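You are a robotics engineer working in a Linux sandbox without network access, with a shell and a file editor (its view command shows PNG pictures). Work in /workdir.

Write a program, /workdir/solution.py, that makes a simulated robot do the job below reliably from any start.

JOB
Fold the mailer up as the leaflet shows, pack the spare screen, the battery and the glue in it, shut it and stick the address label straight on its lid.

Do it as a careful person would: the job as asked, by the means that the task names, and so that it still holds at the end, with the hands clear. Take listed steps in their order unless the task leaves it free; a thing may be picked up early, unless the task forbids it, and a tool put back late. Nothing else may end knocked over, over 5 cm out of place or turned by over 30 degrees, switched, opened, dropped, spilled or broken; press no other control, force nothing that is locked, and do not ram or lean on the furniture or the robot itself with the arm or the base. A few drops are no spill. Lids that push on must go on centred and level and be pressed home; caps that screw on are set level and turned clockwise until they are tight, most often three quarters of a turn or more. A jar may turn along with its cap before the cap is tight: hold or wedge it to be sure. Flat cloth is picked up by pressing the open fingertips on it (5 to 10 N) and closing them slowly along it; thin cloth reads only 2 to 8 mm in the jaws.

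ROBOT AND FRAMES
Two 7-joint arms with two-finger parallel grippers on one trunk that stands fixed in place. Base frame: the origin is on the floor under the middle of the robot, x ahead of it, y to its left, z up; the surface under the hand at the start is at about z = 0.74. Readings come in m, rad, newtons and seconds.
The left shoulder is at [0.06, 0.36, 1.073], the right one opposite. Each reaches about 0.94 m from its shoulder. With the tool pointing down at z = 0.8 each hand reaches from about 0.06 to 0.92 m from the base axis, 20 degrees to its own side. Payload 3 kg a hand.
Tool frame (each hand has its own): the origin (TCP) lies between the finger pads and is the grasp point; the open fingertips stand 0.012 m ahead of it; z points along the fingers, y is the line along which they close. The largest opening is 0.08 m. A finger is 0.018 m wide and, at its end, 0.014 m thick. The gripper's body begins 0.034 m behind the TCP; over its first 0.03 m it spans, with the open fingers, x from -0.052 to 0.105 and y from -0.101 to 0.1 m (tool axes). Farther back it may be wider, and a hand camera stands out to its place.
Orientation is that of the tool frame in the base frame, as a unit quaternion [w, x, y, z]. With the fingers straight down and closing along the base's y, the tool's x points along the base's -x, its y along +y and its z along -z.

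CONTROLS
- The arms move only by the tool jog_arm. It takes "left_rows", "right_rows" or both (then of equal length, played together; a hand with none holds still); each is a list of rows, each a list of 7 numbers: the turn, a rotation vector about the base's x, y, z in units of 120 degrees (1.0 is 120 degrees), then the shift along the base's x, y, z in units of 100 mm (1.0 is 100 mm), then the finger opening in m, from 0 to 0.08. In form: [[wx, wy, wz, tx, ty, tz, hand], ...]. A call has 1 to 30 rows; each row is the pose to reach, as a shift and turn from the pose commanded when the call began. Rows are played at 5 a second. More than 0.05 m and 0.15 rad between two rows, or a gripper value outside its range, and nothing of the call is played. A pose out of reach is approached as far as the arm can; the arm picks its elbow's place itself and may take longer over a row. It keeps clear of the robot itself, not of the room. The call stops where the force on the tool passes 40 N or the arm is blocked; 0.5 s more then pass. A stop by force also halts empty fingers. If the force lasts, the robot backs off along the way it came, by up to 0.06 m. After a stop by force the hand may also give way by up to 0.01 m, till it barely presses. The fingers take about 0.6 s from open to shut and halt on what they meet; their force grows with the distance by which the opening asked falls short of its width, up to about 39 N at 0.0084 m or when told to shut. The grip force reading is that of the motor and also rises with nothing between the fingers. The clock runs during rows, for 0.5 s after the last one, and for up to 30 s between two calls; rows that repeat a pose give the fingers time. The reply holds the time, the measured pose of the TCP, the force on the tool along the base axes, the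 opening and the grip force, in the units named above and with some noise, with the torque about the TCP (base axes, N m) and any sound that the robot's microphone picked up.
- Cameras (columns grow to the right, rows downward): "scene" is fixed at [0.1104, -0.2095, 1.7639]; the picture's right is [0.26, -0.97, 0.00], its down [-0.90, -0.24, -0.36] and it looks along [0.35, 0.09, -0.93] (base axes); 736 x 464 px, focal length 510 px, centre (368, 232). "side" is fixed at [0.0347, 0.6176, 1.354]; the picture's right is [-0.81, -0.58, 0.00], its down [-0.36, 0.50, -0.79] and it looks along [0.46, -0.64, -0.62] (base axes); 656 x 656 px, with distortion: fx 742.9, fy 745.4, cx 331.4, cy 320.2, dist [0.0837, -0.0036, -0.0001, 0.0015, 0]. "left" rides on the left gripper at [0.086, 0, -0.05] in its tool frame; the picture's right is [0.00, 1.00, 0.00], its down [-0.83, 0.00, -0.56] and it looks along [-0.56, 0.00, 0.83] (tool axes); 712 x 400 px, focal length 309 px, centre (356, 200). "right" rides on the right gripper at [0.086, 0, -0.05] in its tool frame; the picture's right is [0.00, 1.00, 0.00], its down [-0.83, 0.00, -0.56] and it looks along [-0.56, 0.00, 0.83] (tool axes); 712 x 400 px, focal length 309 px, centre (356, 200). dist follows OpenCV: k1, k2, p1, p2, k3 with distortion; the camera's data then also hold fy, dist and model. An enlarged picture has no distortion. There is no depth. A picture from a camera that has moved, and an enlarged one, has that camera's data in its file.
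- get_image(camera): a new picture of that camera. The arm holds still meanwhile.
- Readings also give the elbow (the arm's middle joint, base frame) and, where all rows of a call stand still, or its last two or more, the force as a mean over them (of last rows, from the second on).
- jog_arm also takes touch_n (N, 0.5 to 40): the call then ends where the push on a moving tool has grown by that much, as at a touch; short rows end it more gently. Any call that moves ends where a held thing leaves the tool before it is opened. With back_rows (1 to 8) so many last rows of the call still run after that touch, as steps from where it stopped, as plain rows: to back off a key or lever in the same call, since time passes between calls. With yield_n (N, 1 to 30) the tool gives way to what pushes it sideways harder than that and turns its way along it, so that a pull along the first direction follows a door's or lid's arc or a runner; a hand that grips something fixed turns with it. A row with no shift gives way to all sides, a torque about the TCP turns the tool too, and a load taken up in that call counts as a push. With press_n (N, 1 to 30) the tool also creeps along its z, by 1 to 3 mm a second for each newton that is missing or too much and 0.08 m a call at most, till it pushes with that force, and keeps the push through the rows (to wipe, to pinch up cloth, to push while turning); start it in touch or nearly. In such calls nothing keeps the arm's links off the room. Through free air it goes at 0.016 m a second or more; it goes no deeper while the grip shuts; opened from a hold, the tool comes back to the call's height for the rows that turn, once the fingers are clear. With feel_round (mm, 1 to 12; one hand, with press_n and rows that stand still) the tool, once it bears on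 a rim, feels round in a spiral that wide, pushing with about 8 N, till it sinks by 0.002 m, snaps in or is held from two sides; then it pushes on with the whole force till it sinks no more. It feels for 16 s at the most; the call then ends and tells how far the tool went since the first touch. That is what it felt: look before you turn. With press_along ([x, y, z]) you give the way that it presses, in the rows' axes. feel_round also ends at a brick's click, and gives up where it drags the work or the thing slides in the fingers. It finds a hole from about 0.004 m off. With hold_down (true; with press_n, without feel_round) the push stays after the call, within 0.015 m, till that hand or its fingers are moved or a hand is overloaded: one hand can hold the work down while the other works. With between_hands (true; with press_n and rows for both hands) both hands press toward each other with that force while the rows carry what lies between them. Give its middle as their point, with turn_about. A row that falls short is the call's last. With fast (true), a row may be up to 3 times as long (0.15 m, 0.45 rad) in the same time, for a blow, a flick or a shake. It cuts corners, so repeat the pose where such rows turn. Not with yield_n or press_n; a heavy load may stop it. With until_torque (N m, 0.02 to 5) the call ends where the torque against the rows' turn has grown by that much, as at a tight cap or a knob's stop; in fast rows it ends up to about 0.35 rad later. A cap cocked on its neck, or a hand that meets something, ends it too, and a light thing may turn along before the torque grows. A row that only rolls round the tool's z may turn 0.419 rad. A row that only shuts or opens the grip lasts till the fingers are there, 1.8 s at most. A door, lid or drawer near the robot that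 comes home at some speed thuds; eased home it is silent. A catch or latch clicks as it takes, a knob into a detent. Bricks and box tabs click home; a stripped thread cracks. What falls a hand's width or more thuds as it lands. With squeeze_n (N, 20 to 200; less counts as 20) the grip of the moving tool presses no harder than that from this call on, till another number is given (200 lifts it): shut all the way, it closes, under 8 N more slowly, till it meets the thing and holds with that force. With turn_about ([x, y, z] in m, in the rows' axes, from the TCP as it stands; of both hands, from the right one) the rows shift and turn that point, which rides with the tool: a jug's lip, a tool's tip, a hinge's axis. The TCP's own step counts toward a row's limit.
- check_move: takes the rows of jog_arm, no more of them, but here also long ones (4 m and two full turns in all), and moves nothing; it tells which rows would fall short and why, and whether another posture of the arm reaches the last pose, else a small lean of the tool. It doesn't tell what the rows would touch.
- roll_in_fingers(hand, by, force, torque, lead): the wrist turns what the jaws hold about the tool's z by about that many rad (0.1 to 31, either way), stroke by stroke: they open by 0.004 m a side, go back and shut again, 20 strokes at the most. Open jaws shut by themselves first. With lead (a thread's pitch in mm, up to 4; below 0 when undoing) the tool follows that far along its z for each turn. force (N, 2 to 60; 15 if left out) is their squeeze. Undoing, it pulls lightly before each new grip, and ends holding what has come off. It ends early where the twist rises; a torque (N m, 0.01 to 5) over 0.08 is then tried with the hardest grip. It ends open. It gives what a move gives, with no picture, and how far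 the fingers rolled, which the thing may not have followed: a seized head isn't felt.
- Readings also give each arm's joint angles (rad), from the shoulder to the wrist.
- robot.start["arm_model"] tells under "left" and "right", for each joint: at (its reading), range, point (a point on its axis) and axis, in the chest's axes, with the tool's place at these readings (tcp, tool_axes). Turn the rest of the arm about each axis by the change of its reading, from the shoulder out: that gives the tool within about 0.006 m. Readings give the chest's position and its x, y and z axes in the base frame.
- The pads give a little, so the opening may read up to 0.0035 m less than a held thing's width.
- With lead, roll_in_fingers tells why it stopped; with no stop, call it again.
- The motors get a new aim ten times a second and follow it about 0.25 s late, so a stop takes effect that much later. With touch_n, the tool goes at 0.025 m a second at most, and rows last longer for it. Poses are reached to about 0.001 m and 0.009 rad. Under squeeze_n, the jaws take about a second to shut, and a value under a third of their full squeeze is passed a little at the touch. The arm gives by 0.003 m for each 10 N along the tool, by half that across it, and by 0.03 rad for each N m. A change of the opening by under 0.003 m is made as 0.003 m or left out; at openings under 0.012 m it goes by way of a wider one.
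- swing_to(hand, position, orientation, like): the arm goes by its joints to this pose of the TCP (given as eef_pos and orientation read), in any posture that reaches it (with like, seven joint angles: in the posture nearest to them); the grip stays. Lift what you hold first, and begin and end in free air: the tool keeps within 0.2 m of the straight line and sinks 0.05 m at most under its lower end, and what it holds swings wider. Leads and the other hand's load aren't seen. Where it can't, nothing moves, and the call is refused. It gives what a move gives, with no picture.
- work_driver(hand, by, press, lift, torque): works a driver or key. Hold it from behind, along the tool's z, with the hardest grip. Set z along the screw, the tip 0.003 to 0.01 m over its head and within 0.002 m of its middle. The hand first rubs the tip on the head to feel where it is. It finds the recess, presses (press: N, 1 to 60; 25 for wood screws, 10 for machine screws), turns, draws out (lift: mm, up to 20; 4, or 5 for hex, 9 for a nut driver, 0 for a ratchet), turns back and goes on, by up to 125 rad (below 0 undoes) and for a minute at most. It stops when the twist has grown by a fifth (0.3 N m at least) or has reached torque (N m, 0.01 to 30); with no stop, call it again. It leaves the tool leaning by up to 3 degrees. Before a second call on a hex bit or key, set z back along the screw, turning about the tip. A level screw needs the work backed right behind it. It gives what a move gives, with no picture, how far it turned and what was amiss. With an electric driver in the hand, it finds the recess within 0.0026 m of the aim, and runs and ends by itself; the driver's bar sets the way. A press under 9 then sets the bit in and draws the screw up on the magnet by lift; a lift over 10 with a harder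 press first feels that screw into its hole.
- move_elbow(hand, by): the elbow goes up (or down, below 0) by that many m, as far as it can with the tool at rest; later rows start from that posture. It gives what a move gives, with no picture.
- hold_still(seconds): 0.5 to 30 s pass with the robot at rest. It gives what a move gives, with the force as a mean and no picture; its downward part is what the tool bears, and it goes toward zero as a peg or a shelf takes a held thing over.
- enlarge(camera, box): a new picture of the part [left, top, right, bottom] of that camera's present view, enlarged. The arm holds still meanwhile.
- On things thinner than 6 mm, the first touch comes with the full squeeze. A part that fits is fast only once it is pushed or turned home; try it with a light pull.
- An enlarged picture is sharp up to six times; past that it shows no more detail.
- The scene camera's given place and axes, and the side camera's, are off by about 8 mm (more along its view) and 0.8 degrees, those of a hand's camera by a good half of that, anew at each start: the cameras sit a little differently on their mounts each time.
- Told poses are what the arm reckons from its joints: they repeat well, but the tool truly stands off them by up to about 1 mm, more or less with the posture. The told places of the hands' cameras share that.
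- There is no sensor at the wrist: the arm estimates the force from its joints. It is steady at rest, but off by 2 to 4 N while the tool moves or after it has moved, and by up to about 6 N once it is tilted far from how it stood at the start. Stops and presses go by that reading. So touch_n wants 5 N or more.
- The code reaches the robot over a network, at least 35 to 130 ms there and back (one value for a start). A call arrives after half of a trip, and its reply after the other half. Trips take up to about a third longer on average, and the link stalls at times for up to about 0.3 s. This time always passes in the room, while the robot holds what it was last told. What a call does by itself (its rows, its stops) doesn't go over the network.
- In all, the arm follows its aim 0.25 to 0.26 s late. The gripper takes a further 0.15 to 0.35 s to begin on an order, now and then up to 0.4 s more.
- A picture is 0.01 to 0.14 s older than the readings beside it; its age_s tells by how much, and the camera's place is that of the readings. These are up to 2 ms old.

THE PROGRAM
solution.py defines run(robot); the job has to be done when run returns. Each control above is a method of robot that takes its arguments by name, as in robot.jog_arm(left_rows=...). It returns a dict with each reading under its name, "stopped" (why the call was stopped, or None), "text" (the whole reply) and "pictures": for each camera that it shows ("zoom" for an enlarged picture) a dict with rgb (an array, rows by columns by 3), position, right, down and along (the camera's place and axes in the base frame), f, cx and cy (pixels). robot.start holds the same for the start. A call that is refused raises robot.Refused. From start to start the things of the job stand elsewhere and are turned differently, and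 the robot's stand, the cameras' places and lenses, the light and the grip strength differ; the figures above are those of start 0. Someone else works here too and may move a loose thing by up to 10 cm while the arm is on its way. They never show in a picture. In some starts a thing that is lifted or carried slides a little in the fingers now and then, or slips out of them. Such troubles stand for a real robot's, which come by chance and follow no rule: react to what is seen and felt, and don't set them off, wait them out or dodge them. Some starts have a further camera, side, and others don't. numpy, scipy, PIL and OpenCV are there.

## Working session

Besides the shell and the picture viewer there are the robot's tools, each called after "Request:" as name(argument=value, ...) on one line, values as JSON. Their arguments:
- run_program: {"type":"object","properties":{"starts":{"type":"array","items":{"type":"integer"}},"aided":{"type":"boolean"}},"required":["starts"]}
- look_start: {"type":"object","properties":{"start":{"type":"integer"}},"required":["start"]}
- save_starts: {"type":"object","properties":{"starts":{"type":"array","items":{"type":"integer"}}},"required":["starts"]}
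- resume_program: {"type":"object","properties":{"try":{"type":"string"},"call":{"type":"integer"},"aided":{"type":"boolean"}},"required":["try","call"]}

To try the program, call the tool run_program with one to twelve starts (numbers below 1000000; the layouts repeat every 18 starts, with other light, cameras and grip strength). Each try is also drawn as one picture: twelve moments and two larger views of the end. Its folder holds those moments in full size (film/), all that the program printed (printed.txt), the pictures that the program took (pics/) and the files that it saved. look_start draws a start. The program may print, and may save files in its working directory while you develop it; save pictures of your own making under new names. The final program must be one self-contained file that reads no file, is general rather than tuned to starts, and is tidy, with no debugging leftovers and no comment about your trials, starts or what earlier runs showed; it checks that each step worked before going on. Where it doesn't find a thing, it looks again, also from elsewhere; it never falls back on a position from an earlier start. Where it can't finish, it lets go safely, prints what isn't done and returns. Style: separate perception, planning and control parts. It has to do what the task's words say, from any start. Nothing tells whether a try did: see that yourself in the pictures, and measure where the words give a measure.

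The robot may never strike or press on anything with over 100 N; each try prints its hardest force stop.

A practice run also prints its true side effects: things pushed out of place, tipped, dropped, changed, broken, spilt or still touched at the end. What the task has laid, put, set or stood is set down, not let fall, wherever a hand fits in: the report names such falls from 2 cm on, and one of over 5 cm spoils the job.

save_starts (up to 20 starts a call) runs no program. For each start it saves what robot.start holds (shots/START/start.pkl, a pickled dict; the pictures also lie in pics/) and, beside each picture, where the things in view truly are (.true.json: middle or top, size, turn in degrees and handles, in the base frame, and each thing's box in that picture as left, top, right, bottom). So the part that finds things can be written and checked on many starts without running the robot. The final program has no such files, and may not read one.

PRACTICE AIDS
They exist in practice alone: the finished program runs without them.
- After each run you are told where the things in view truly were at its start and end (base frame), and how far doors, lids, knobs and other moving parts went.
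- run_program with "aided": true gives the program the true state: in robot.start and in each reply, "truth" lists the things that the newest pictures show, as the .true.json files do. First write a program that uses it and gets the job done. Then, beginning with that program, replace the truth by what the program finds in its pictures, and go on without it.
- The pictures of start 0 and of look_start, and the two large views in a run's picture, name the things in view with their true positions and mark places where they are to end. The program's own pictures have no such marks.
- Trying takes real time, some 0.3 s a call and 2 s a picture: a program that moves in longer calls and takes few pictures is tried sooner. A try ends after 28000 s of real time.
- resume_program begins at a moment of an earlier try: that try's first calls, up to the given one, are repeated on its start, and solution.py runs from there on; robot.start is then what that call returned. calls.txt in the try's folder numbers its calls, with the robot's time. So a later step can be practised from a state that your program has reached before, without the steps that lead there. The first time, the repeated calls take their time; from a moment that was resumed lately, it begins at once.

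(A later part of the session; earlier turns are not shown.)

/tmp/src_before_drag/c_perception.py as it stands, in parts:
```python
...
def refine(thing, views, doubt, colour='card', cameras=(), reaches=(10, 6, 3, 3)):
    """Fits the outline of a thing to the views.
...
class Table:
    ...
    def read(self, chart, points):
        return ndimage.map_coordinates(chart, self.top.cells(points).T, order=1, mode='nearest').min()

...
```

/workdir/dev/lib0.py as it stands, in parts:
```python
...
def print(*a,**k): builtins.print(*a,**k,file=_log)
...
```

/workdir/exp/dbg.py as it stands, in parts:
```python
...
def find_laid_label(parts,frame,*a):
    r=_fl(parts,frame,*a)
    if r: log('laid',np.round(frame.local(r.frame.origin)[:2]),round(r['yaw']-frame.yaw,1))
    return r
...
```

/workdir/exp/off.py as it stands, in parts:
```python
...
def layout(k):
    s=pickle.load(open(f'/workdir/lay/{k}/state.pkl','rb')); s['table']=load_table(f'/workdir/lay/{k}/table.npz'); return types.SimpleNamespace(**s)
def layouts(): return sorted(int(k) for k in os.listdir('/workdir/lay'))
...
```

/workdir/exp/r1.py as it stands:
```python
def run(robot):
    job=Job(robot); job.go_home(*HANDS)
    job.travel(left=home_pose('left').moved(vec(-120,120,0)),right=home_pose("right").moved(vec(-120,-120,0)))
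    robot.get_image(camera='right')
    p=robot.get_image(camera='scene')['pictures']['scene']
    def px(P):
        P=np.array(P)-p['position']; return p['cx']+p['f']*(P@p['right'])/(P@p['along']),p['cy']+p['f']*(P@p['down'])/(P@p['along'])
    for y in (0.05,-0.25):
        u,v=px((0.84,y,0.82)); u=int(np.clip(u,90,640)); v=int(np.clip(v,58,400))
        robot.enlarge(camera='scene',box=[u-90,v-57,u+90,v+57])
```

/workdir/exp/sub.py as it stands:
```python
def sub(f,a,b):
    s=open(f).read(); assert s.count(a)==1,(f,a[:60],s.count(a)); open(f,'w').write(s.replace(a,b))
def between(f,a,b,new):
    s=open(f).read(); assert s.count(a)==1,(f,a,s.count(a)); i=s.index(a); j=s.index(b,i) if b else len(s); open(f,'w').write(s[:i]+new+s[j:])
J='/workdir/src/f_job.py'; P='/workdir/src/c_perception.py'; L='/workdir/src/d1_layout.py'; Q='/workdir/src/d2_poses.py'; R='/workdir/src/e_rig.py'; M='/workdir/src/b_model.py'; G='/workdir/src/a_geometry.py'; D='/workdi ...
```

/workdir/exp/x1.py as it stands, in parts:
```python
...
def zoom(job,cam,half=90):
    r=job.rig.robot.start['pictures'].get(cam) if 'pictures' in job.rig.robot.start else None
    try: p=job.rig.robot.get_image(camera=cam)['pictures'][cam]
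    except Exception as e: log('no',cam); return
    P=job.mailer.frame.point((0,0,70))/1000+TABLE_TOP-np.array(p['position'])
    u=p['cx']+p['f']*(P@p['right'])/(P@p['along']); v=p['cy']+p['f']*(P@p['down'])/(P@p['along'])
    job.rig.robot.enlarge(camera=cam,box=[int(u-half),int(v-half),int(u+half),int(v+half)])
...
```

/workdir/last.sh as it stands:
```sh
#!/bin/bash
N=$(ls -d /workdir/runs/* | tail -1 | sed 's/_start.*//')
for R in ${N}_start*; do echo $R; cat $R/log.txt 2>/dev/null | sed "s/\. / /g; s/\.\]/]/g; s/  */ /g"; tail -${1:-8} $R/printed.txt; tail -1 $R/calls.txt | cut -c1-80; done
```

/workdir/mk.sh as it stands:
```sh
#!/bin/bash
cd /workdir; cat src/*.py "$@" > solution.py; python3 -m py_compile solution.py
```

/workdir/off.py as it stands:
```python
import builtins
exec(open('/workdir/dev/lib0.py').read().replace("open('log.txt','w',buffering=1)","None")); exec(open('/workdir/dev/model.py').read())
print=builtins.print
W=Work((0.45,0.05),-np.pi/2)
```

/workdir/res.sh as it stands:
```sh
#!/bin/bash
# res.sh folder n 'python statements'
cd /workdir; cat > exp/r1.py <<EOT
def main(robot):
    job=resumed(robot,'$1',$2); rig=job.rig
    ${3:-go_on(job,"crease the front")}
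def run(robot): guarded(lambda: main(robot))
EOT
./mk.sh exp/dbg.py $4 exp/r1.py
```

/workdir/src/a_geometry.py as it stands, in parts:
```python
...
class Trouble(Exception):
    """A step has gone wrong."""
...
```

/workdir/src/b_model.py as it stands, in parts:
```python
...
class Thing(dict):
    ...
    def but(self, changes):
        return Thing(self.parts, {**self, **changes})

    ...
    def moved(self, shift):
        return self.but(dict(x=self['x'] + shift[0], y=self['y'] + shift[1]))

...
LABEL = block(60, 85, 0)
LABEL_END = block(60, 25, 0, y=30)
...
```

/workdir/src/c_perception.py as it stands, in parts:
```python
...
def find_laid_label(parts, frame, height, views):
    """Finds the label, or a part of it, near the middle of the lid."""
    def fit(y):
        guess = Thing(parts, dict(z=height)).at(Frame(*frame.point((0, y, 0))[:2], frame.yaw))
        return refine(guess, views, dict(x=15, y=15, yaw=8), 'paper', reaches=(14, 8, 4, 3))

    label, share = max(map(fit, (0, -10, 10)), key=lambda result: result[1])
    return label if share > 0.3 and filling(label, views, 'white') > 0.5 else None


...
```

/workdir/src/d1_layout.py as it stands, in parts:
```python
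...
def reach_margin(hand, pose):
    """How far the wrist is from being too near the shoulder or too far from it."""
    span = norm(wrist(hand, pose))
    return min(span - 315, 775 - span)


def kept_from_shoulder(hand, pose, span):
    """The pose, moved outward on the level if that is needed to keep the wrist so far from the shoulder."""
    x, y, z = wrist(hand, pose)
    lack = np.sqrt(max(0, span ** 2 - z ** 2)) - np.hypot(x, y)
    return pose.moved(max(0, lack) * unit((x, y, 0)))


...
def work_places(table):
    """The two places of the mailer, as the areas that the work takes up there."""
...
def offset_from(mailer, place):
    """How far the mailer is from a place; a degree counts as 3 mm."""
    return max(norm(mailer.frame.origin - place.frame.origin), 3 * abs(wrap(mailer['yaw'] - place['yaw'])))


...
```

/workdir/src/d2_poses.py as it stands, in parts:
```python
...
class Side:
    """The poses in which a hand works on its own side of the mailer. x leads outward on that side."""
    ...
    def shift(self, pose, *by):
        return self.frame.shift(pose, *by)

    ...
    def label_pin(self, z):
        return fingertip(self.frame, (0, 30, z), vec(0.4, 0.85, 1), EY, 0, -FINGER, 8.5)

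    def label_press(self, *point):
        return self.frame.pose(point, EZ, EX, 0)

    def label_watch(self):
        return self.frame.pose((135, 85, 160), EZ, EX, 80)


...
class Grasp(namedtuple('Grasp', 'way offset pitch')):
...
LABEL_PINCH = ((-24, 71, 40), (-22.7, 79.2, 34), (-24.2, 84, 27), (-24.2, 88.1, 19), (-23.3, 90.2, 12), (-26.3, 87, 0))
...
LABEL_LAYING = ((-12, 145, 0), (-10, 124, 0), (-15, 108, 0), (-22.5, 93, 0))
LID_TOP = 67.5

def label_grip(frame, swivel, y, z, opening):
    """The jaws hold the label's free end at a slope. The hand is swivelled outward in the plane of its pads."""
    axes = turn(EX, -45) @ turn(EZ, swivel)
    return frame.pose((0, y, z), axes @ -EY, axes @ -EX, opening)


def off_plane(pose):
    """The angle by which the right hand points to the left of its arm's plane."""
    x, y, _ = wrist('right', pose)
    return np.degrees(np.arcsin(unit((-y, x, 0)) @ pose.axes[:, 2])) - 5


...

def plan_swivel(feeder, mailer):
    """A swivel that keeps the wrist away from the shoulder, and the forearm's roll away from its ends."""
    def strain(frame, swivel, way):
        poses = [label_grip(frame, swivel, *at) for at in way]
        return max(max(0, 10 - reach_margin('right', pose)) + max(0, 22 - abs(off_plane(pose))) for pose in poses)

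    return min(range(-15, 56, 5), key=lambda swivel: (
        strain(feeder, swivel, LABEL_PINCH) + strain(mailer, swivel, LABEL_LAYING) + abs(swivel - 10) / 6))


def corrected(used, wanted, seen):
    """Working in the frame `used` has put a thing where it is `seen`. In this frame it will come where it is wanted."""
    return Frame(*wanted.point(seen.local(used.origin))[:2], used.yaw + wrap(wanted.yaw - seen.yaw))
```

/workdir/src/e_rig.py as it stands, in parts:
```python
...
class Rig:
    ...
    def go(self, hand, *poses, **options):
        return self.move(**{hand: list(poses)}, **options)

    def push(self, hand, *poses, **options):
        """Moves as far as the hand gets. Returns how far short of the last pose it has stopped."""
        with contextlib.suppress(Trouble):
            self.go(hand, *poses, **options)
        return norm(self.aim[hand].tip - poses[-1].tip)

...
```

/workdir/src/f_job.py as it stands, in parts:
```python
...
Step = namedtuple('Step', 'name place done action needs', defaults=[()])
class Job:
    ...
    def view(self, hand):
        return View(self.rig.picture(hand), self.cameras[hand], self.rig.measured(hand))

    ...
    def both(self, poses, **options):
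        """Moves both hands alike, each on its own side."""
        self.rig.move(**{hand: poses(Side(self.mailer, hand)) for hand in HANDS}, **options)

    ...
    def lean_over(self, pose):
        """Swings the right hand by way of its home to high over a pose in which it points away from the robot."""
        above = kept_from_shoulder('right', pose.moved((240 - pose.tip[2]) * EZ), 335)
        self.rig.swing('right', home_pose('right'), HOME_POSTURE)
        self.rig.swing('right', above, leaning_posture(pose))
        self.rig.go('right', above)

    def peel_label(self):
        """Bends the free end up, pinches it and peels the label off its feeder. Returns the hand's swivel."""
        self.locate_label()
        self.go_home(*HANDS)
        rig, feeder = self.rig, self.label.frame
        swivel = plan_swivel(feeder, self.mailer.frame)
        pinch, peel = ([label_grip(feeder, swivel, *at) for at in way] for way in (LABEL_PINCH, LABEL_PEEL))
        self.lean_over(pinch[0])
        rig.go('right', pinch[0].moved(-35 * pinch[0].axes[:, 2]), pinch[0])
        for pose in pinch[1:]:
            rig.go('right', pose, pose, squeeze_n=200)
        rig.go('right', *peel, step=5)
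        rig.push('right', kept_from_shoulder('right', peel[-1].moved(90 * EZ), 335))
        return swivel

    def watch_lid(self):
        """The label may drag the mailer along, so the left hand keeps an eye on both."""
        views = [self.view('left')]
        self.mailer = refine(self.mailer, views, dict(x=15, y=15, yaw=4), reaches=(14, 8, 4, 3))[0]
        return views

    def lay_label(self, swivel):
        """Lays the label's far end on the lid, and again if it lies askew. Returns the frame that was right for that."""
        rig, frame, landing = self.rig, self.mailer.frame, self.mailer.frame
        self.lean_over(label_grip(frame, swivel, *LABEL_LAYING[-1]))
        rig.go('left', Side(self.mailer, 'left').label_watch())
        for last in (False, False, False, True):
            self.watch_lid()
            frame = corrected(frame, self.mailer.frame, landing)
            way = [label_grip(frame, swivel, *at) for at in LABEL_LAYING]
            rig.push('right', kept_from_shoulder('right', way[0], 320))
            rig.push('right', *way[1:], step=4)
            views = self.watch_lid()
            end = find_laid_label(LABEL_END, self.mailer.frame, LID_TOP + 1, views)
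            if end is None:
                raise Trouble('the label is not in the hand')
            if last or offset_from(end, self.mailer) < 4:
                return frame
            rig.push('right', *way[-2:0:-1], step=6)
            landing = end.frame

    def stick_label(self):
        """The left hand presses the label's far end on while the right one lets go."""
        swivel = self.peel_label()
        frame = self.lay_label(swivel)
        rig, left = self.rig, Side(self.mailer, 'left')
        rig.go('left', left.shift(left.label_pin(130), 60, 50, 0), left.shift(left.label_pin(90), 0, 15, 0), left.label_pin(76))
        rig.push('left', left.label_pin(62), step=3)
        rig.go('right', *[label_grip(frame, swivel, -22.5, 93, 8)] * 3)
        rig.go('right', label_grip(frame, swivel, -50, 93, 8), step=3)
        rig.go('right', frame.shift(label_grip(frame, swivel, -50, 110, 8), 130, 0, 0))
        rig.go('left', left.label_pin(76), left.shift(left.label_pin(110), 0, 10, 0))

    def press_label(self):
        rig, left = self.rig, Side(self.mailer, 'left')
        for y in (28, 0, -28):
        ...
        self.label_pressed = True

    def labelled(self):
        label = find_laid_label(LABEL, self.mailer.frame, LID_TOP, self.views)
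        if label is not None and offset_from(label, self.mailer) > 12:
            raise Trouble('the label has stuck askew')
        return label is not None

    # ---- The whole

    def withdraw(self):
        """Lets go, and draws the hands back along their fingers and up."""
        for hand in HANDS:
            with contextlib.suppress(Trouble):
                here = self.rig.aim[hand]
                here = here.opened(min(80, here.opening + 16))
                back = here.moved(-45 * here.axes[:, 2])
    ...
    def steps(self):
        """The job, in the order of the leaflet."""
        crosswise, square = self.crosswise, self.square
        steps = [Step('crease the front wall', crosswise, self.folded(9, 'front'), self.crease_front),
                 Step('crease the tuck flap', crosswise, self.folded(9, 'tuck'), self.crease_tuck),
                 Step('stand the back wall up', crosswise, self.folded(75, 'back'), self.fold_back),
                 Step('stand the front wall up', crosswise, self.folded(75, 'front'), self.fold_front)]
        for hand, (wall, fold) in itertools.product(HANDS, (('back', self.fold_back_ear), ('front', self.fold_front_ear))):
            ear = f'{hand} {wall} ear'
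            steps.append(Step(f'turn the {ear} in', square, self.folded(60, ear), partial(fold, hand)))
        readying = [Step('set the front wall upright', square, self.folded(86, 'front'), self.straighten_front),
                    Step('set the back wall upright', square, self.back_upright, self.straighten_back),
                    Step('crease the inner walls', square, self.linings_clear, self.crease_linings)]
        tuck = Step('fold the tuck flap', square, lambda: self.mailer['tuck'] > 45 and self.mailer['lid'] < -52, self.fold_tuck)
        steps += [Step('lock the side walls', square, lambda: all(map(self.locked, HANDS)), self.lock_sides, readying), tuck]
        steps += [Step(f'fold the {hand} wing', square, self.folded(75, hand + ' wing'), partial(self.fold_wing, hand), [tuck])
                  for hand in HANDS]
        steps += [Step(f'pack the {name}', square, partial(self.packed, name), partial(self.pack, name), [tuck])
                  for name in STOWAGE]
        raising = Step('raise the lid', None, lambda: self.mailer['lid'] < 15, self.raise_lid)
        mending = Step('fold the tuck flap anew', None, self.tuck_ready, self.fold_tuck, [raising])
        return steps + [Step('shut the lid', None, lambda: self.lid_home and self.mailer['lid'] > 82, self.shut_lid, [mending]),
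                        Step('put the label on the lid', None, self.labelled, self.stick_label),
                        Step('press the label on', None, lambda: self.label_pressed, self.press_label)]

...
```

View /tmp/m2.png

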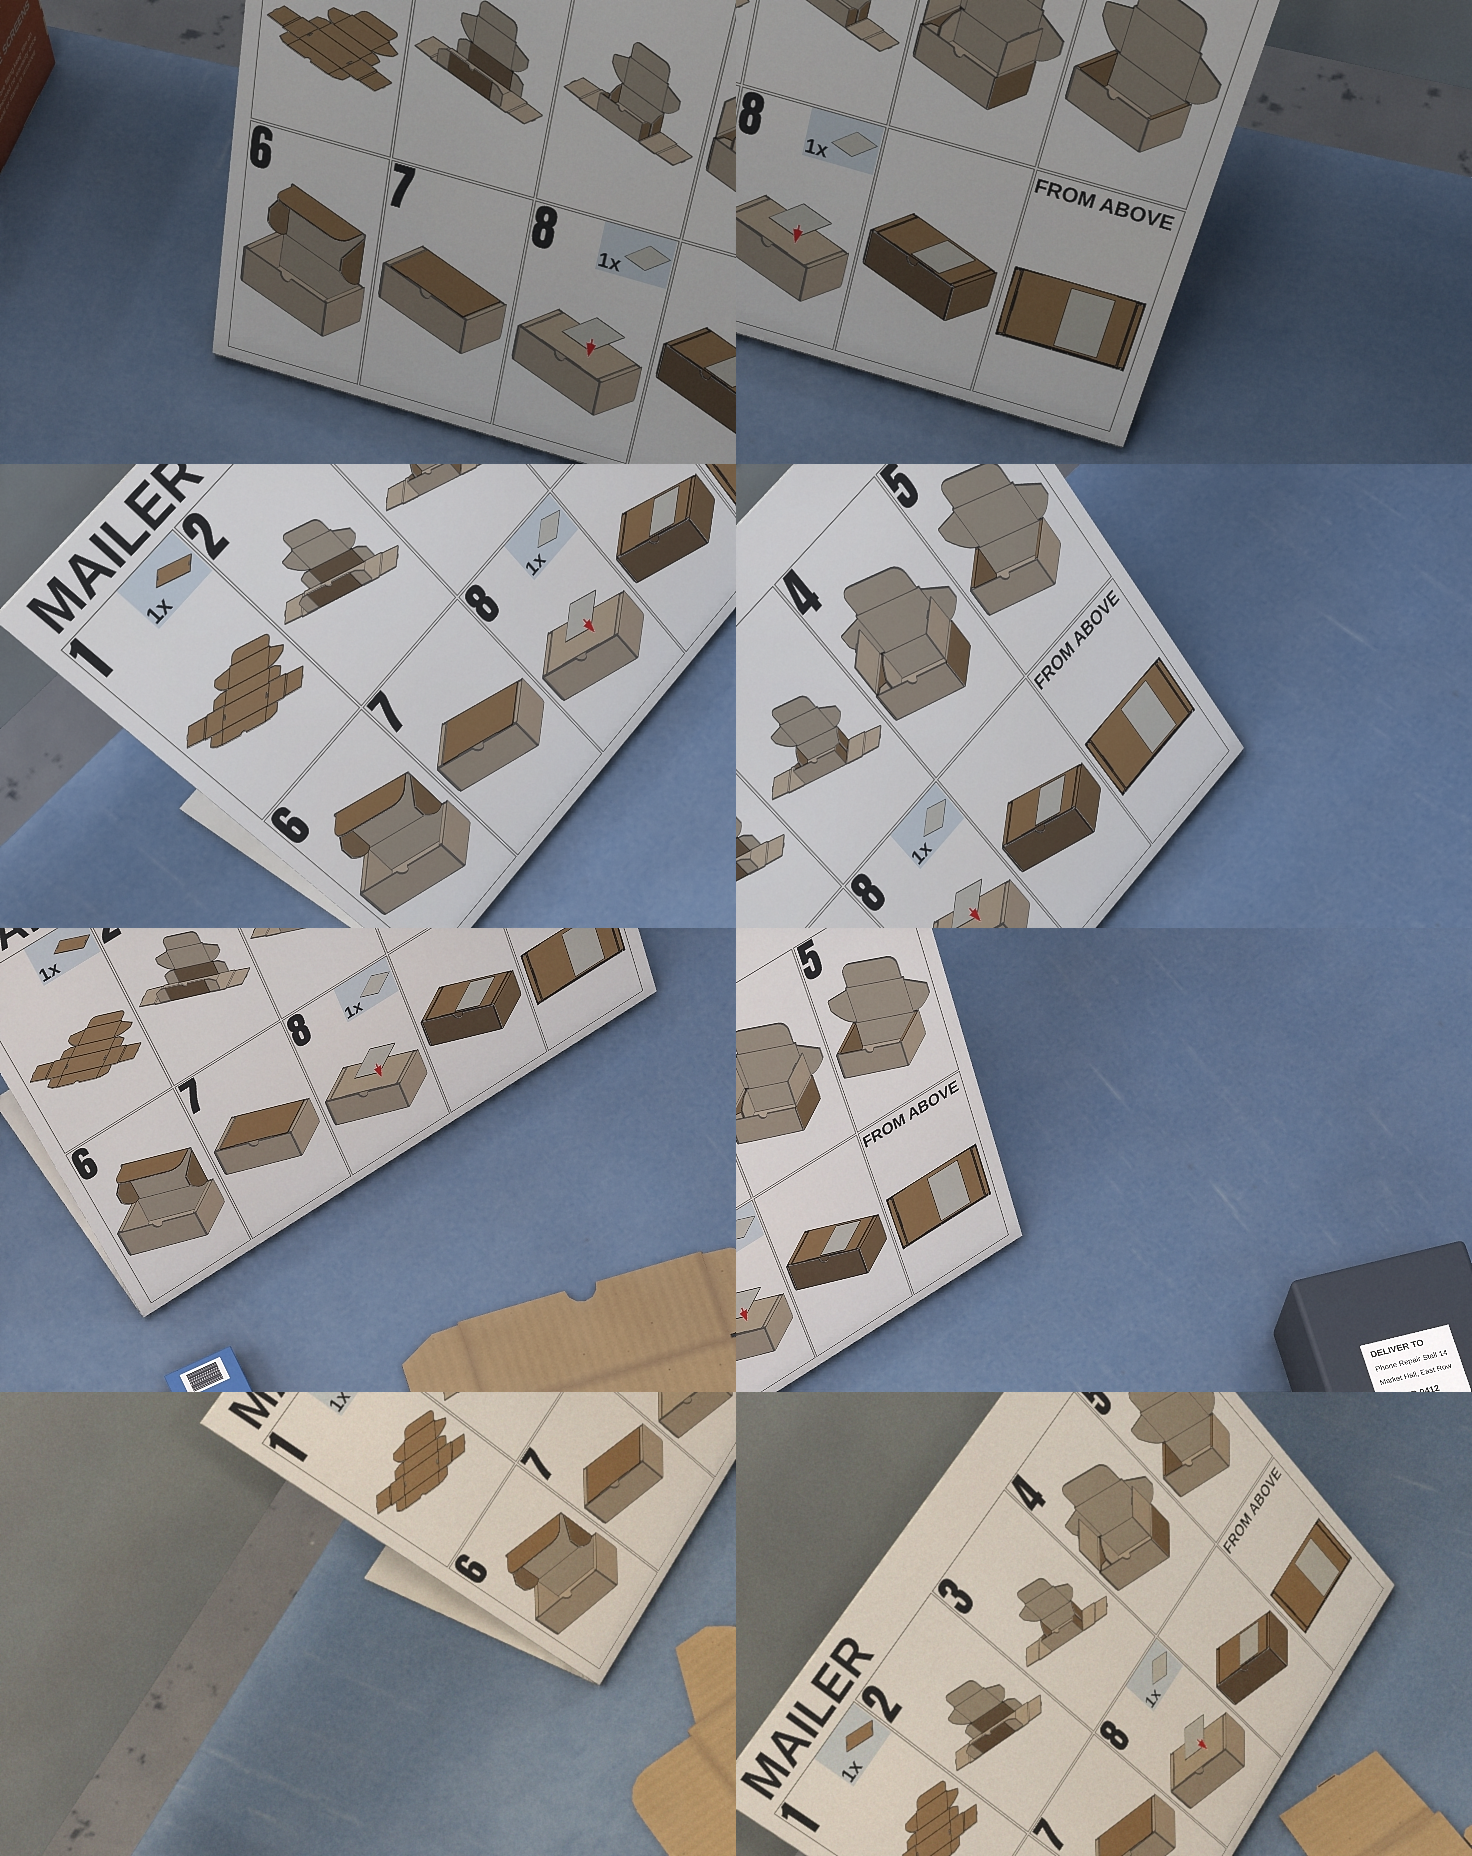

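```bash
cd /workdir; python3 - <<'EOT'
import cv2,numpy as np,glob
from PIL import Image
im=np.array(Image.open(sorted(glob.glob('runs/246_start0/pics/*zoom.png'))[1]).convert('RGB'))
src=np.float32([(1013,267),(1146,302),(1123,371),(996,333)])-(736,0)
dst=np.float32([(-90,-50.5),(90,-50.5),(90,50.5),(-90,50.5)])*4+(400,240)
H=cv2.getPerspectiveTransform(src.astype('f4'),dst.astype('f4')); o=cv2.warpPerspective(im,H,(800,480),flags=cv2.INTER_CUBIC)
g=o.astype(float); row=g[200:280].mean(0); col=g[:,440:520].mean(1)
def edges(p,c):
    b=p[:,2]; d=np.diff(b); return [(round((i+0.5-c)/4,1),round(d[i])) for i in range(2,len(d)-2) if abs(d[i])>4 and abs(d[i])==abs(d[i-2:i+3]).max()]
print(edges(row,400)); print(edges(col,240))
EOT
grep -n "label\|LABEL" src/d1_layout.py; grep -n "def offset_from" -A6 src/*.py
```

```text
[(-99.1, -15), (-97.4, 14), (-90.1, -21), (-87.9, 8), (-80.6, -7), (-75.6, 6), (-8.4, -6), (-6.6, 16), (51.1, -16), (52.9, 6), (77.9, -9), (81.6, 8), (87.9, -9), (90.4, 24), (92.1, -4), (97.6, -16)]
[(-52.6, 4), (-50.9, -23), (-48.9, 8), (-43.6, -6), (-41.9, 16), (42.1, -14), (43.9, 7), (45.6, -8), (50.6, 17)]
src/d1_layout.py:63:def offset_from(mailer, place):
src/d1_layout.py-64-    """How far the mailer is from a place; a degree counts as 3 mm."""
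src/d1_layout.py-65-    return max(norm(mailer.frame.origin - place.frame.origin), 3 * abs(wrap(mailer['yaw'] - place['yaw'])))
src/d1_layout.py-66-
src/d1_layout.py-67-
src/d1_layout.py-68-def plan_route(mailer, place, table):
src/d1_layout.py-69-    """Frames that lead to a place: a shift to where there is room to turn, the turn and another shift."""
```

```bash
cd /workdir; python3 - <<'EOT'
exec(open('/workdir/exp/sub.py').read())
sub(Q,'''def label_grip(frame, swivel''','''def label_place(mailer):
    """Where the leaflet shows the label: across the lid, a little to the right of its middle."""
    return mailer.moved(mailer.frame.axes @ (22, 1.5, 0))


def label_grip(frame, swivel''')
sub(Q,"def plan_swivel(feeder, mailer):","def plan_swivel(feeder, place):")
sub(Q,"strain(mailer, swivel, LABEL_LAYING)","strain(place, swivel, LABEL_LAYING)")
sub(J,"plan_swivel(feeder, self.mailer.frame)","plan_swivel(feeder, label_place(self.mailer).frame)")
between(J,"    def watch_lid(self):","    # ---- The whole",'''    def watch_lid(self):
        """The label may drag the mailer along, so the left hand keeps an eye on both. Returns the label's place and the views."""
        views = [self.view('left')]
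        self.mailer = refine(self.mailer, views, dict(x=15, y=15, yaw=4), reaches=(14, 8, 4, 3))[0]
        return label_place(self.mailer), views

    def lay_label(self, swivel):
        """Lays the label's far end on the lid, and again if it lies askew. Returns the frame that was right for that."""
        rig, place = self.rig, label_place(self.mailer)
        frame = landing = place.frame
        self.lean_over(label_grip(frame, swivel, *LABEL_LAYING[-1]))
        rig.go('left', Side(place, 'left').label_watch())
        for last in (False, False, False, True):
            place, _ = self.watch_lid()
            frame = corrected(frame, place.frame, landing)
            way = [label_grip(frame, swivel, *at) for at in LABEL_LAYING]
            rig.push('right', kept_from_shoulder('right', way[0], 320))
            rig.push('right', *way[1:], step=4)
            place, views = self.watch_lid()
            end = find_laid_label(LABEL_END, place.frame, LID_TOP + 1, views)
            if end is None:
                raise Trouble('the label is not in the hand')
            if last or offset_from(end, place) < 4:
                return frame
            rig.push('right', *way[-2:0:-1], step=6)
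            landing = end.frame

    def stick_label(self):
        """The left hand presses the label's far end on while the right one lets go."""
        swivel = self.peel_label()
        frame = self.lay_label(swivel)
        rig, left = self.rig, Side(label_place(self.mailer), 'left')
        rig.go('left', left.shift(left.label_pin(130), 60, 50, 0), left.shift(left.label_pin(90), 0, 15, 0), left.label_pin(76))
        rig.push('left', left.label_pin(62), step=3)
        rig.go('right', *[label_grip(frame, swivel, -22.5, 93, 8)] * 3)
        rig.go('right', label_grip(frame, swivel, -50, 93, 8), step=3)
        rig.go('right', frame.shift(label_grip(frame, swivel, -50, 110, 8), 130, 0, 0))
        rig.go('left', left.label_pin(76), left.shift(left.label_pin(110), 0, 10, 0))

    def press_label(self):
        rig, left = self.rig, Side(label_place(self.mailer), 'left')
        for y in (28, 0, -28):
            rig.go('left', left.label_press(0, y, 100))
            for x in (15, -15):
                rig.push('left', *[left.label_press(x, y, z) for z in (78, 68, 65, 62.5, 62.5, 62.5, 68, 78)])
        self.label_pressed = True

    def labelled(self):
        place = label_place(self.mailer)
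        label = find_laid_label(LABEL, place.frame, LID_TOP, self.views)
        if label is not None and offset_from(label, place) > 12:
            raise Trouble('the label has stuck askew')
        return label is not None

''')
sub(P,'"""Finds the label, or a part of it, near the middle of the lid."""','"""Finds the label, or a part of it, near where it should lie."""')
EOT
grep -h "stick_label" runs/244_start1{10,11,12,28,32}/log.txt;  ./res.sh 244_start111 583 "go_on(job,'put the label')"; grep -h stick_label runs/244_start111/log.txt
```

```text
#659 stick_label
#578 stick_label
#608 stick_label
#669 stick_label
#612 stick_label
#578 stick_label
```

```bash
cd /workdir; python3 - <<'EOT'
exec(open('/workdir/exp/sub.py').read())
between(J,"    def labelled(self):","    # ---- The whole",'''    def labelled(self):
        """Whether the label lies on the lid. Once it is pressed on, it also has to be straight."""
        place = label_place(self.mailer)
        label = find_laid_label(LABEL, place.frame, LID_TOP, self.views)
        if self.label_pressed and label is not None and offset_from(label, place) > 12:
            raise Trouble('the label has stuck askew')
        return label is not None

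''')
sub(J,"Step('press the label on', None, lambda: self.label_pressed, self.press_label)","Step('press the label on straight', None, lambda: self.label_pressed and self.labelled(), self.press_label)")
EOT
./res.sh 244_start111 578 "go_on(job,'put the label')"
```

```text
(no output)
```

Request:
resume_program(try="244_start111", call=578, aided=true)

```text
start 111: the program ran to its end; ended at 1377 s after 78 calls; force stops 0; side effects: none; picture: runs/247_start111/film.png
truly, at the start (base frame, m): mailer middle [0.685, -0.036, 0.741], turned 130.0 degrees; spare screen middle [0.485, 0.183, 0.748], turned 38.0 degrees; mailer inside top [0.682, -0.039, 0.743], turned 130.0 degrees; battery middle [0.709, 0.174, 0.748], turned -41.0 degrees; glue middle [0.554, 0.331, 0.749], turned -89.0 degrees; address label middle [0.53, -0.467, 0.815], turned -95.0 degrees; mailer right inner wall middle [0.563, 0.112, 0.741], turned to -0.0 degrees (shut 90.0, open 0.0); mailer tuck flap middle [0.502, -0.188, 0.741], turned to -0.0 degrees (shut 90.0, open 0.0); mailer left lid wing middle [0.626, -0.216, 0.741], turned to 0.0 degrees (shut 90.0, open 0.0); mailer lid middle [0.561, -0.139, 0.741], turned to -0.0 degrees (shut 90.0, open 0.0); mailer right wall top middle [0.585, 0.085, 0.741], turned to -0.0 degrees (shut 90.0, open 0.0); mailer right outer wall middle [0.608, 0.057, 0.741], turned to -0.0 degrees (shut 90.0, open 0.0); mailer left back ear middle [0.692, -0.169, 0.741], turned to 0.0 degrees (shut 90.0, open 0.0); mailer back wall middle [0.622, -0.088, 0.741], turned to -0.0 degrees (shut 90.0, open 0.0); mailer right lid wing middle [0.497, -0.061, 0.741], turned to 0.0 degrees (shut 90.0, open 0.0); label feeder middle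 [0.571, -0.47, 0.777], turned -95.0 degrees
truly, at the end (base frame, m): mailer middle [0.487, 0.009, 0.741], turned -91.0 degrees; spare screen middle [0.489, 0.01, 0.751], turned 89.0 degrees; mailer inside top [0.491, 0.009, 0.743], turned -91.0 degrees; battery middle [0.489, 0.008, 0.767], turned -91.0 degrees; glue middle [0.488, 0.006, 0.784], turned -92.0 degrees; address label middle [0.486, -0.013, 0.806], turned -92.0 degrees; mailer left wall top middle [0.488, 0.095, 0.807], turned to 90.2 degrees (shut 90.0, open 0.0); mailer right wall top middle [0.485, -0.076, 0.807], turned to 90.0 degrees (shut 90.0, open 0.0); mailer left outer wall middle [0.488, 0.098, 0.774], turned to 89.6 degrees (shut 90.0, open 0.0); mailer left lid wing middle [0.49, 0.086, 0.781], turned to 90.8 degrees (shut 90.0, open 0.0); mailer left front ear middle [0.46, 0.095, 0.773], turned to 89.4 degrees (shut 90.0, open 0.0); mailer left inner wall middle [0.488, 0.091, 0.775], turned to 89.2 degrees (shut 90.0, open 0.0); mailer left back ear middle [0.515, 0.094, 0.772], turned to 89.4 degrees (shut 90.0, open 0.0); mailer right outer wall middle [0.485, -0.079, 0.774], turned to 89.6 degrees (shut 90.0, open 0.0); mailer right front ear middle [0.457, -0.075, 0.773], turned to 89.4 degrees (shut 90.0, open 0.0); mailer right lid wing middle [0.487, -0.066, 0.781], turned to 93.7 degrees (shut 90.0, open 0.0)
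truly, parts that move: mailer right inner wall turns from 90 (shut) to 0 (open) degrees: -0 at the start, -0 to 139.9 on the way, 89.3 at the end; mailer tuck flap turns from 90 (shut) to 0 (open) degrees: -0 at the start, -0 to 106.7 on the way, 88.1 at the end; mailer left lid wing turns from 90 (shut) to 0 (open) degrees: 0 at the start, 0 to 154.7 on the way, 90.8 at the end; mailer lid turns from 90 (shut) to 0 (open) degrees: -0 at the start, -105.3 to 91.5 on the way, 91.5 at the end; mailer right wall top turns from 90 (shut) to 0 (open) degrees: -0 at the start, -1.2 to 92.4 on the way, 90 at the end; mailer right outer wall turns from 90 (shut) to 0 (open) degrees: -0 at the start, -0.1 to 90.5 on the way, 89.6 at the end; mailer left back ear turns from 90 (shut) to 0 (open) degrees: 0 at the start, -38.4 to 151 on the way, 89.4 at the end; mailer back wall turns from 90 (shut) to 0 (open) degrees: -0 at the start, -0 to 150.7 on the way, 91.2 at the end
```

```bash
cd /workdir; ./last.sh 3 | cut -c1-260; python3 - <<'EOT'
from PIL import Image; import glob,os,numpy as np
d=sorted(glob.glob('/workdir/runs/2*'))[-1]
fs=sorted(glob.glob(d+'/pics/*_left.png'),key=lambda f:int(os.path.basename(f).split('_')[0]))
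ims=[np.array(Image.open(f).convert('RGB')) for f in fs[-6:]]
Image.fromarray(np.vstack([np.hstack(ims[i:i+2]) for i in (0,4)])).save('/tmp/m2.png')
EOT
```

```text
/workdir/runs/247_start111
#589 look 485,9,-91 s0.93 err -1,-2,-0 Rfe=98(90) Rwing=99(94) |F2
#589 stick_label
#589 peel_label
laid [-5 3] -0.3
laid [-0 -0] 0.1
#637 look 486,9,-91 s0.72 err -0,-1,-0 Rfe=98(89) Rwing=99(94) |F13 lim(0.1, 'rq5#626')
laid [ 2 -1] 0.4
#637 press_label
#656 look 486,8,-91 s0.73 err -1,-1,-0 Rfe=98(89) Rwing=99(94) |F2
laid [ 2 -1] 0.5
ALL DONE
656 1377.1 s jog_arm
```

View /tmp/m2.png

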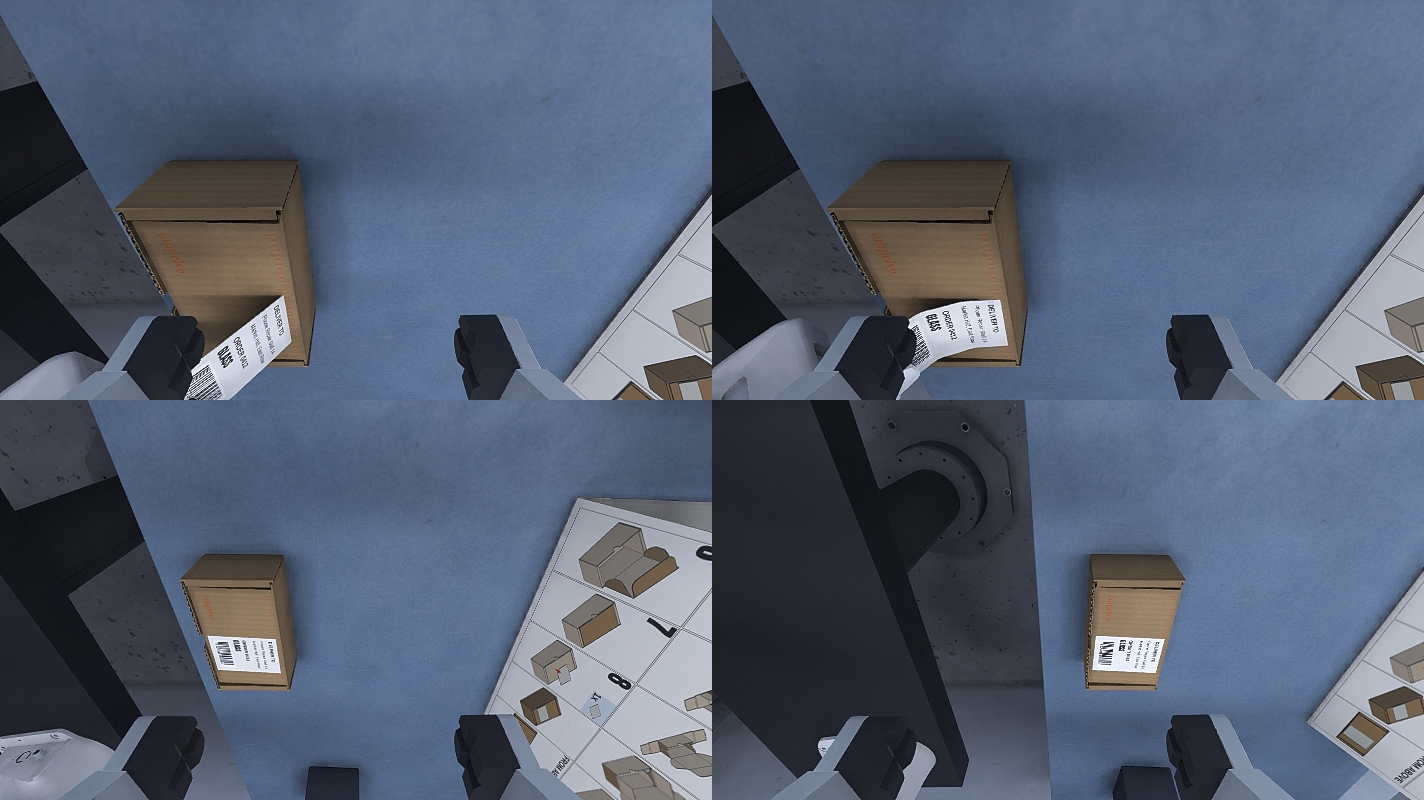

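```bash
cd /workdir; cat lds.py; cat > /tmp/s.py <<'EOT'
exec(open('/workdir/exp/off.py').read())
for k in layouts():
    l=layout(k); cw,sq=work_places(l.table); out=[]
    for dx,dy,yaw in ((0,0,0),(10,-20,4),(10,-20,-4),(-20,20,0)):
        m=sq.moved((dx,dy)).but({'yaw':sq['yaw']+yaw}); p=label_place(m).frame; s=plan_swivel(l.label.frame,p)
        f=lambda fr,way: '%.0f/%.0f'%(min(reach_margin('right',label_grip(fr,s,*a)) for a in way),min((off_plane(label_grip(fr,s,*a)) for a in way),key=abs))
        out.append(f's{s} {f(l.label.frame,LABEL_PINCH)} {f(p,LABEL_LAYING)}')
    print(k,round(sq['x']),round(sq['y']),' | '.join(out))
EOT
python3 /tmp/s.py; grep -ho "rq5#[0-9]*\|lim([-0-9.]*, 'rq5" runs/244*/log.txt runs/237*/log.txt | grep lim | sort | uniq -c
```

```text
import sys,os,pickle,glob,types
cwd=os.getcwd(); os.chdir('/tmp/w')
src=''.join(open(f).read() for f in sorted(glob.glob('/workdir/src/*.py')))+open('/workdir/exp/dbg.py').read()
exec(compile(src,'all','exec'),globals()); os.chdir(cwd)
0 470 20 s10 92/35 91/-31 | s10 92/35 76/-26 | s10 92/35 88/-33 | s10 92/35 95/-34
1 470 20 s10 69/38 91/-31 | s10 69/38 76/-26 | s10 69/38 88/-33 | s10 69/38 95/-34
2 500 50 s10 96/38 133/-31 | s10 96/38 118/-26 | s10 96/38 130/-33 | s10 96/38 137/-33
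3 470 20 s15 19/24 78/-26 | s15 19/24 66/-20 | s15 19/24 75/-28 | s15 19/24 82/-29
4 470 20 s10 61/39 91/-31 | s10 61/39 76/-26 | s10 61/39 88/-33 | s10 61/39 95/-34
5 470 20 s0 51/-24 120/-41 | s0 51/-24 102/-36 | s0 51/-24 118/-42 | s0 51/-24 126/-42
6 470 20 s-5 118/-23 136/-45 | s-5 118/-23 116/-41 | s-5 118/-23 135/-45 | s-5 118/-23 143/-46
7 470 20 s15 94/21 78/-26 | s15 94/21 66/-20 | s20 104/27 64/-22 | s20 104/27 70/-23
8 420 0 s55 21/59 6/23 | s55 21/59 14/33 | s55 21/59 -3/21 | s55 21/59 1/18
9 470 20 s15 88/23 78/-26 | s15 88/23 66/-20 | s15 88/23 75/-28 | s15 88/23 82/-29
10 470 130 s55 76/47 120/13 | s55 76/47 122/21 | s55 76/47 109/10 | s40 19/48 125/-8
11 470 20 s10 119/31 91/-31 | s10 119/31 76/-26 | s10 119/31 88/-33 | s10 119/31 95/-34
12 460 20 s15 98/24 72/-27 | s15 98/24 59/-21 | s15 98/24 69/-29 | s15 98/24 76/-30
13 470 90 s15 14/33 134/-30 | s15 14/33 119/-24 | s15 14/33 130/-32 | s15 14/33 140/-32
14 460 40 s20 72/27 76/-22 | s15 63/20 74/-22 | s20 72/27 72/-24 | s20 72/27 80/-25
15 500 60 s5 64/-26 155/-36 | s5 64/-26 138/-32 | s5 64/-26 152/-38 | s5 64/-26 160/-38
16 470 20 s-5 16/-39 136/-45 | s-5 16/-39 116/-41 | s-5 16/-39 135/-45 | s-5 16/-39 143/-46
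17 470 20 s10 207/23 91/-31 | s10 207/23 76/-26 | s10 207/23 88/-33 | s10 207/23 95/-34
      1 lim(0.01, 'rq5
      1 lim(0.06, 'rq5
      1 lim(0.13, 'rq5
      2 lim(0.14, 'rq5
```

```bash
cd /workdir; cat src/d1_layout.py; ./mk.sh; python3 -m pyflakes solution.py 2>&1 | head; python3 - <<'EOT'
import ast,re,collections
s=open('solution.py').read(); t=ast.parse(s)
names=[n.name for n in ast.walk(t) if isinstance(n,(ast.FunctionDef,ast.ClassDef))]+[x.id for n in ast.walk(t) if isinstance(n,ast.Assign) for x in ast.walk(n.targets[0]) if isinstance(x,ast.Name) and isinstance(x.ctx,ast.Store)]
for n in set(names):
    if len(re.findall(r'\b'+n+r'\b',s))<2: print('unused',n)
L=[len(l) for l in s.split('\n')]; print(len(L),sum(l>120 for l in L),sum(l>130 for l in L),max(L))
EOT
```

```text
# ======================================================================================================
# Planning: where to work
# ======================================================================================================

SHOULDERS = {'left': vec(60, 360, 333), 'right': vec(60, -360, 333)}
OUTWARD = {'left': EY, 'right': -EY}
HAND_OUTLINE = np.array([(x, y * side, 0) for side in (1, -1)
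                         for x, y in ((18, 103), (-18, 103), (28, 60), (-28, 60), (65, 22), (105, 22), (-55, 22))])


def area(*rectangles):
    return {str(bounds): Part(rectangle(*bounds), 0) for bounds in rectangles}


# The front and back walls are raised with the blank lying crosswise, so that each hand has one end of it on its
# own side; the rest is done with the front wall toward the robot. These areas hold the blank and the hands.
CROSSWISE_AREA = area((-230, 230, -55, 55), (-135, 135, -240, 270), (-100, 105, 270, 400))
SQUARE_AREA = area((-360, 360, -45, 30), (-290, 290, -110, 110), (-220, 220, 0, 190), (-130, 130, 0, 250))


def wrist(hand, pose):
    """The wrist as seen from the shoulder."""
    return pose.tip - 219 * pose.axes[:, 2] - SHOULDERS[hand]


def reach_margin(hand, pose):
    """How far the wrist is from being too near the shoulder or too far from it."""
    span = norm(wrist(hand, pose))
    return min(span - 315, 775 - span)


def kept_from_shoulder(hand, pose, span):
    """The pose, moved outward on the level if that is needed to keep the wrist so far from the shoulder."""
    x, y, z = wrist(hand, pose)
    lack = np.sqrt(max(0, span ** 2 - z ** 2)) - np.hypot(x, y)
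    return pose.moved(max(0, lack) * unit((x, y, 0)))


def hand_room(table, pose):
    return table.room(pose.tip + HAND_OUTLINE @ pose.axes.T)


def work_places(table):
    """The two places of the mailer, as the areas that the work takes up there."""
    def best(parts, yaw, footing, wish, wrists):
        def cost(place):
            room = table.room(outline + (*place, 0))
            span = min(norm(turned.frame.point(point) + (*place, 0) - SHOULDERS[hand]) for hand, point in wrists.items())
            return (8 * max(0, 20 - room) + 30 * max(0, 3 - room) + 10 * max(0, 295 - span) + norm(np.subtract(place, wish))
                    + 20 * max(0, -table.support(turned.frame.point([footing]) + (*place, 0))))

        turned = Thing(parts, dict(x=0, y=0, yaw=yaw))
        outline = turned.outline()
        x, y = min(itertools.product(range(390, 680, 10), range(-120, 220, 10)), key=cost)
        return turned.but(dict(x=x, y=y))

    return (best(CROSSWISE_AREA, 0, (-218, 0, 0), (470, -30), {'left': (0, 320, 220), 'right': (0, -200, 220)}),
            best(SQUARE_AREA, -90, (0, -75, 0), (470, 20), {hand: (200 * SIGN[hand], -150, 205) for hand in HANDS}))


def offset_from(mailer, place):
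    """How far the mailer is from a place; a degree counts as 3 mm."""
    return max(norm(mailer.frame.origin - place.frame.origin), 3 * abs(wrap(mailer['yaw'] - place['yaw'])))


def plan_route(mailer, place, table):
    """Frames that lead to a place: a shift to where there is room to turn, the turn and another shift."""
    start, goal = mailer.frame, place.frame
    outline = start.local(mailer.outline())[::2]
    change = wrap(goal.yaw - start.yaw)

    def route(via, change):
        stops = [vec(*start.origin[:2], start.yaw), vec(*via, start.yaw), vec(*via, start.yaw + change),
                 vec(*goal.origin[:2], start.yaw + change)]
        return [start] + [Frame(*values) for a, b in zip(stops, stops[1:])
                          for values in np.linspace(a, b, int(norm((b - a) * (1, 1, 3)) / 15) + 2)[1:]]

    def cost(frames):
        crowding = sum(max(0, 20 - table.room(frame.point(outline))) for frame in frames)
        overhang = sum(max(0, 60 - table.support(frame.point([(0, 30, 0)]))) for frame in frames)
        return crowding + overhang + 3 * len(frames)

    vias = [start.origin[:2]] + [goal.origin[:2] + (x, y) for x in range(-120, 91, 30) for y in range(-90, 151, 30)]
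    return min((route(via, change) for via in vias), key=cost)


# The flat blank is carried between two closed hands, each with its fingertips in an inside corner of the outline.
CORNER_PAIRS = [((130 * s, 50.5), (-130 * s, -50.5)) for s in (1, -1)] + [((73 * s, 208.5), (-130 * s, -50.5)) for s in (1, -1)]
SHOVES = [((130, 50.5), -EX), ((-130, 50.5), EX), ((0, -113), EY), ((0, 267.5), -EY)]
CAMERA_SIDES = (EX, EY, -EX, -EY)


def corner_pose(frame, corner, camera, z=1.7, gap=0.7):
    half = vec(9, 13.3) if camera[0] else vec(13.3, 9)
    return frame.pose((*(corner + np.sign(corner) * (half + gap)), z), EZ, camera, 0)


def corner_margins(hand, corner, camera, route, table):
    """How amply a hand can keep its fingertips in a corner, at each frame of a route. A lack weighs more than a surplus."""
    def margin(pose):
        reach, room = reach_margin(hand, pose), hand_room(table, pose) - 11
        return min(reach, 3 * reach, room, 10 * room, table.support([pose.tip]) - 15,
                   (pose.axes[:, 0] @ OUTWARD[hand] - cos(100)) * 200)

    return np.array([margin(corner_pose(frame, corner, camera)) for frame in route])


def plan_corner_grip(route, table):
    """The corner and the camera's side for each hand that last for the longest part of the route, and that part."""
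    options = []
    for pair in CORNER_PAIRS + [pair[::-1] for pair in CORNER_PAIRS]:
        apart = np.array([(frame.axes[1, :2] @ unit(np.subtract(*pair)) - cos(52)) * 200 for frame in route])
        if apart[0] < -10:
            continue
        choices = [[(corner, camera, corner_margins(hand, corner, camera, route, table)) for camera in CAMERA_SIDES]
                   for hand, corner in zip(HANDS, pair)]
        for left, right in itertools.product(*choices):
            margins = np.minimum.accumulate(np.min([apart, left[2], right[2]], axis=0))
            options.append((margins, {'left': left[:2], 'right': right[:2]}))
    for slack in (0, 10):
        margins, grip = max(options, key=lambda option: ((option[0] > -slack).sum(), np.minimum(option[0], 40).mean()))
        count = (margins > -slack).sum()
        if count >= min(5, len(route)):
            return grip, route[:count]
    return None


def plan_shove(mailer, place, table):
    """Where two hands find no room, one pushes the blank straight on toward its middle, to where they do."""
    start, options = mailer.frame, []
    outline = start.local(mailer.outline())
    for (corner, way), length, hand, camera in itertools.product(SHOVES, (40, 60, 90), HANDS, CAMERA_SIDES):
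        route = [Frame(*start.point(way * ahead)[:2], start.yaw) for ahead in range(0, length + 1, 10)]
        margin = min(corner_margins(hand, corner, camera, route, table).min(), table.support([route[-1].origin]) - 50,
                     (table.room(route[-1].point(outline)) - 5) / 3, start.point((*corner, 0)) @ OUTWARD[hand] + 50)
        if margin > -10:
            options.append((norm(route[-1].origin - place.frame.origin) - 3 * min(margin, 20), {hand: (corner, camera)}, route))
    if not options:
        raise Trouble('there is no way to get hold of the blank')
    shoves = [option[1:] for option in sorted(options, key=lambda option: option[0])]
    return next((shove for shove in shoves if plan_corner_grip(plan_route(mailer.at(shove[1][-1]), place, table), table)), shoves[0])


def footprint(item, fingers_too=False):
    """Points all over the ground under an item, and with that the ground that the fingers need to take it."""
    length, width = item.parts['body'].corners.max(axis=0) + (0, 28 * fingers_too)
    return item.frame.point(list(itertools.product(np.linspace(-length, length, 9), np.linspace(-width, width, 7), [0])))


def plan_parking(item, offset, others, busy, table):
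    """A place for an item that is clear of the busy areas, and where a hand fits over its middle and `offset` beside that."""
    chart, neighbours = table.distance_from(busy), table.distance_from(others)

    def cost(place):
        ground, way = footprint(place), np.sign(place['yaw'] - 45)
        poses = [place.frame.pose((way * along, 0, 80), EZ, EX * way, 0) for along in (0, offset)]
        margins = (table.read(chart, ground) - 20, table.support(ground) - 12, min(hand_room(table, pose) for pose in poses) - 25,
                   min(reach_margin('left', pose) for pose in poses) - 20, table.read(neighbours, footprint(place, True)) - 10,
                   table.read(neighbours, ground) - 35)
        return (-20 * np.minimum(margins, 0).sum() - np.minimum(margins, 30).sum()
                + norm(place.frame.origin - item.frame.origin) / 20)

    return min((item.but(dict(x=x, y=y, yaw=yaw)) for x in range(300, 821, 20) for y in range(200, 661, 20)
                for yaw in (0, 90)), key=cost)
python3.13: No module named pyflakes
1956 49 7 142
```

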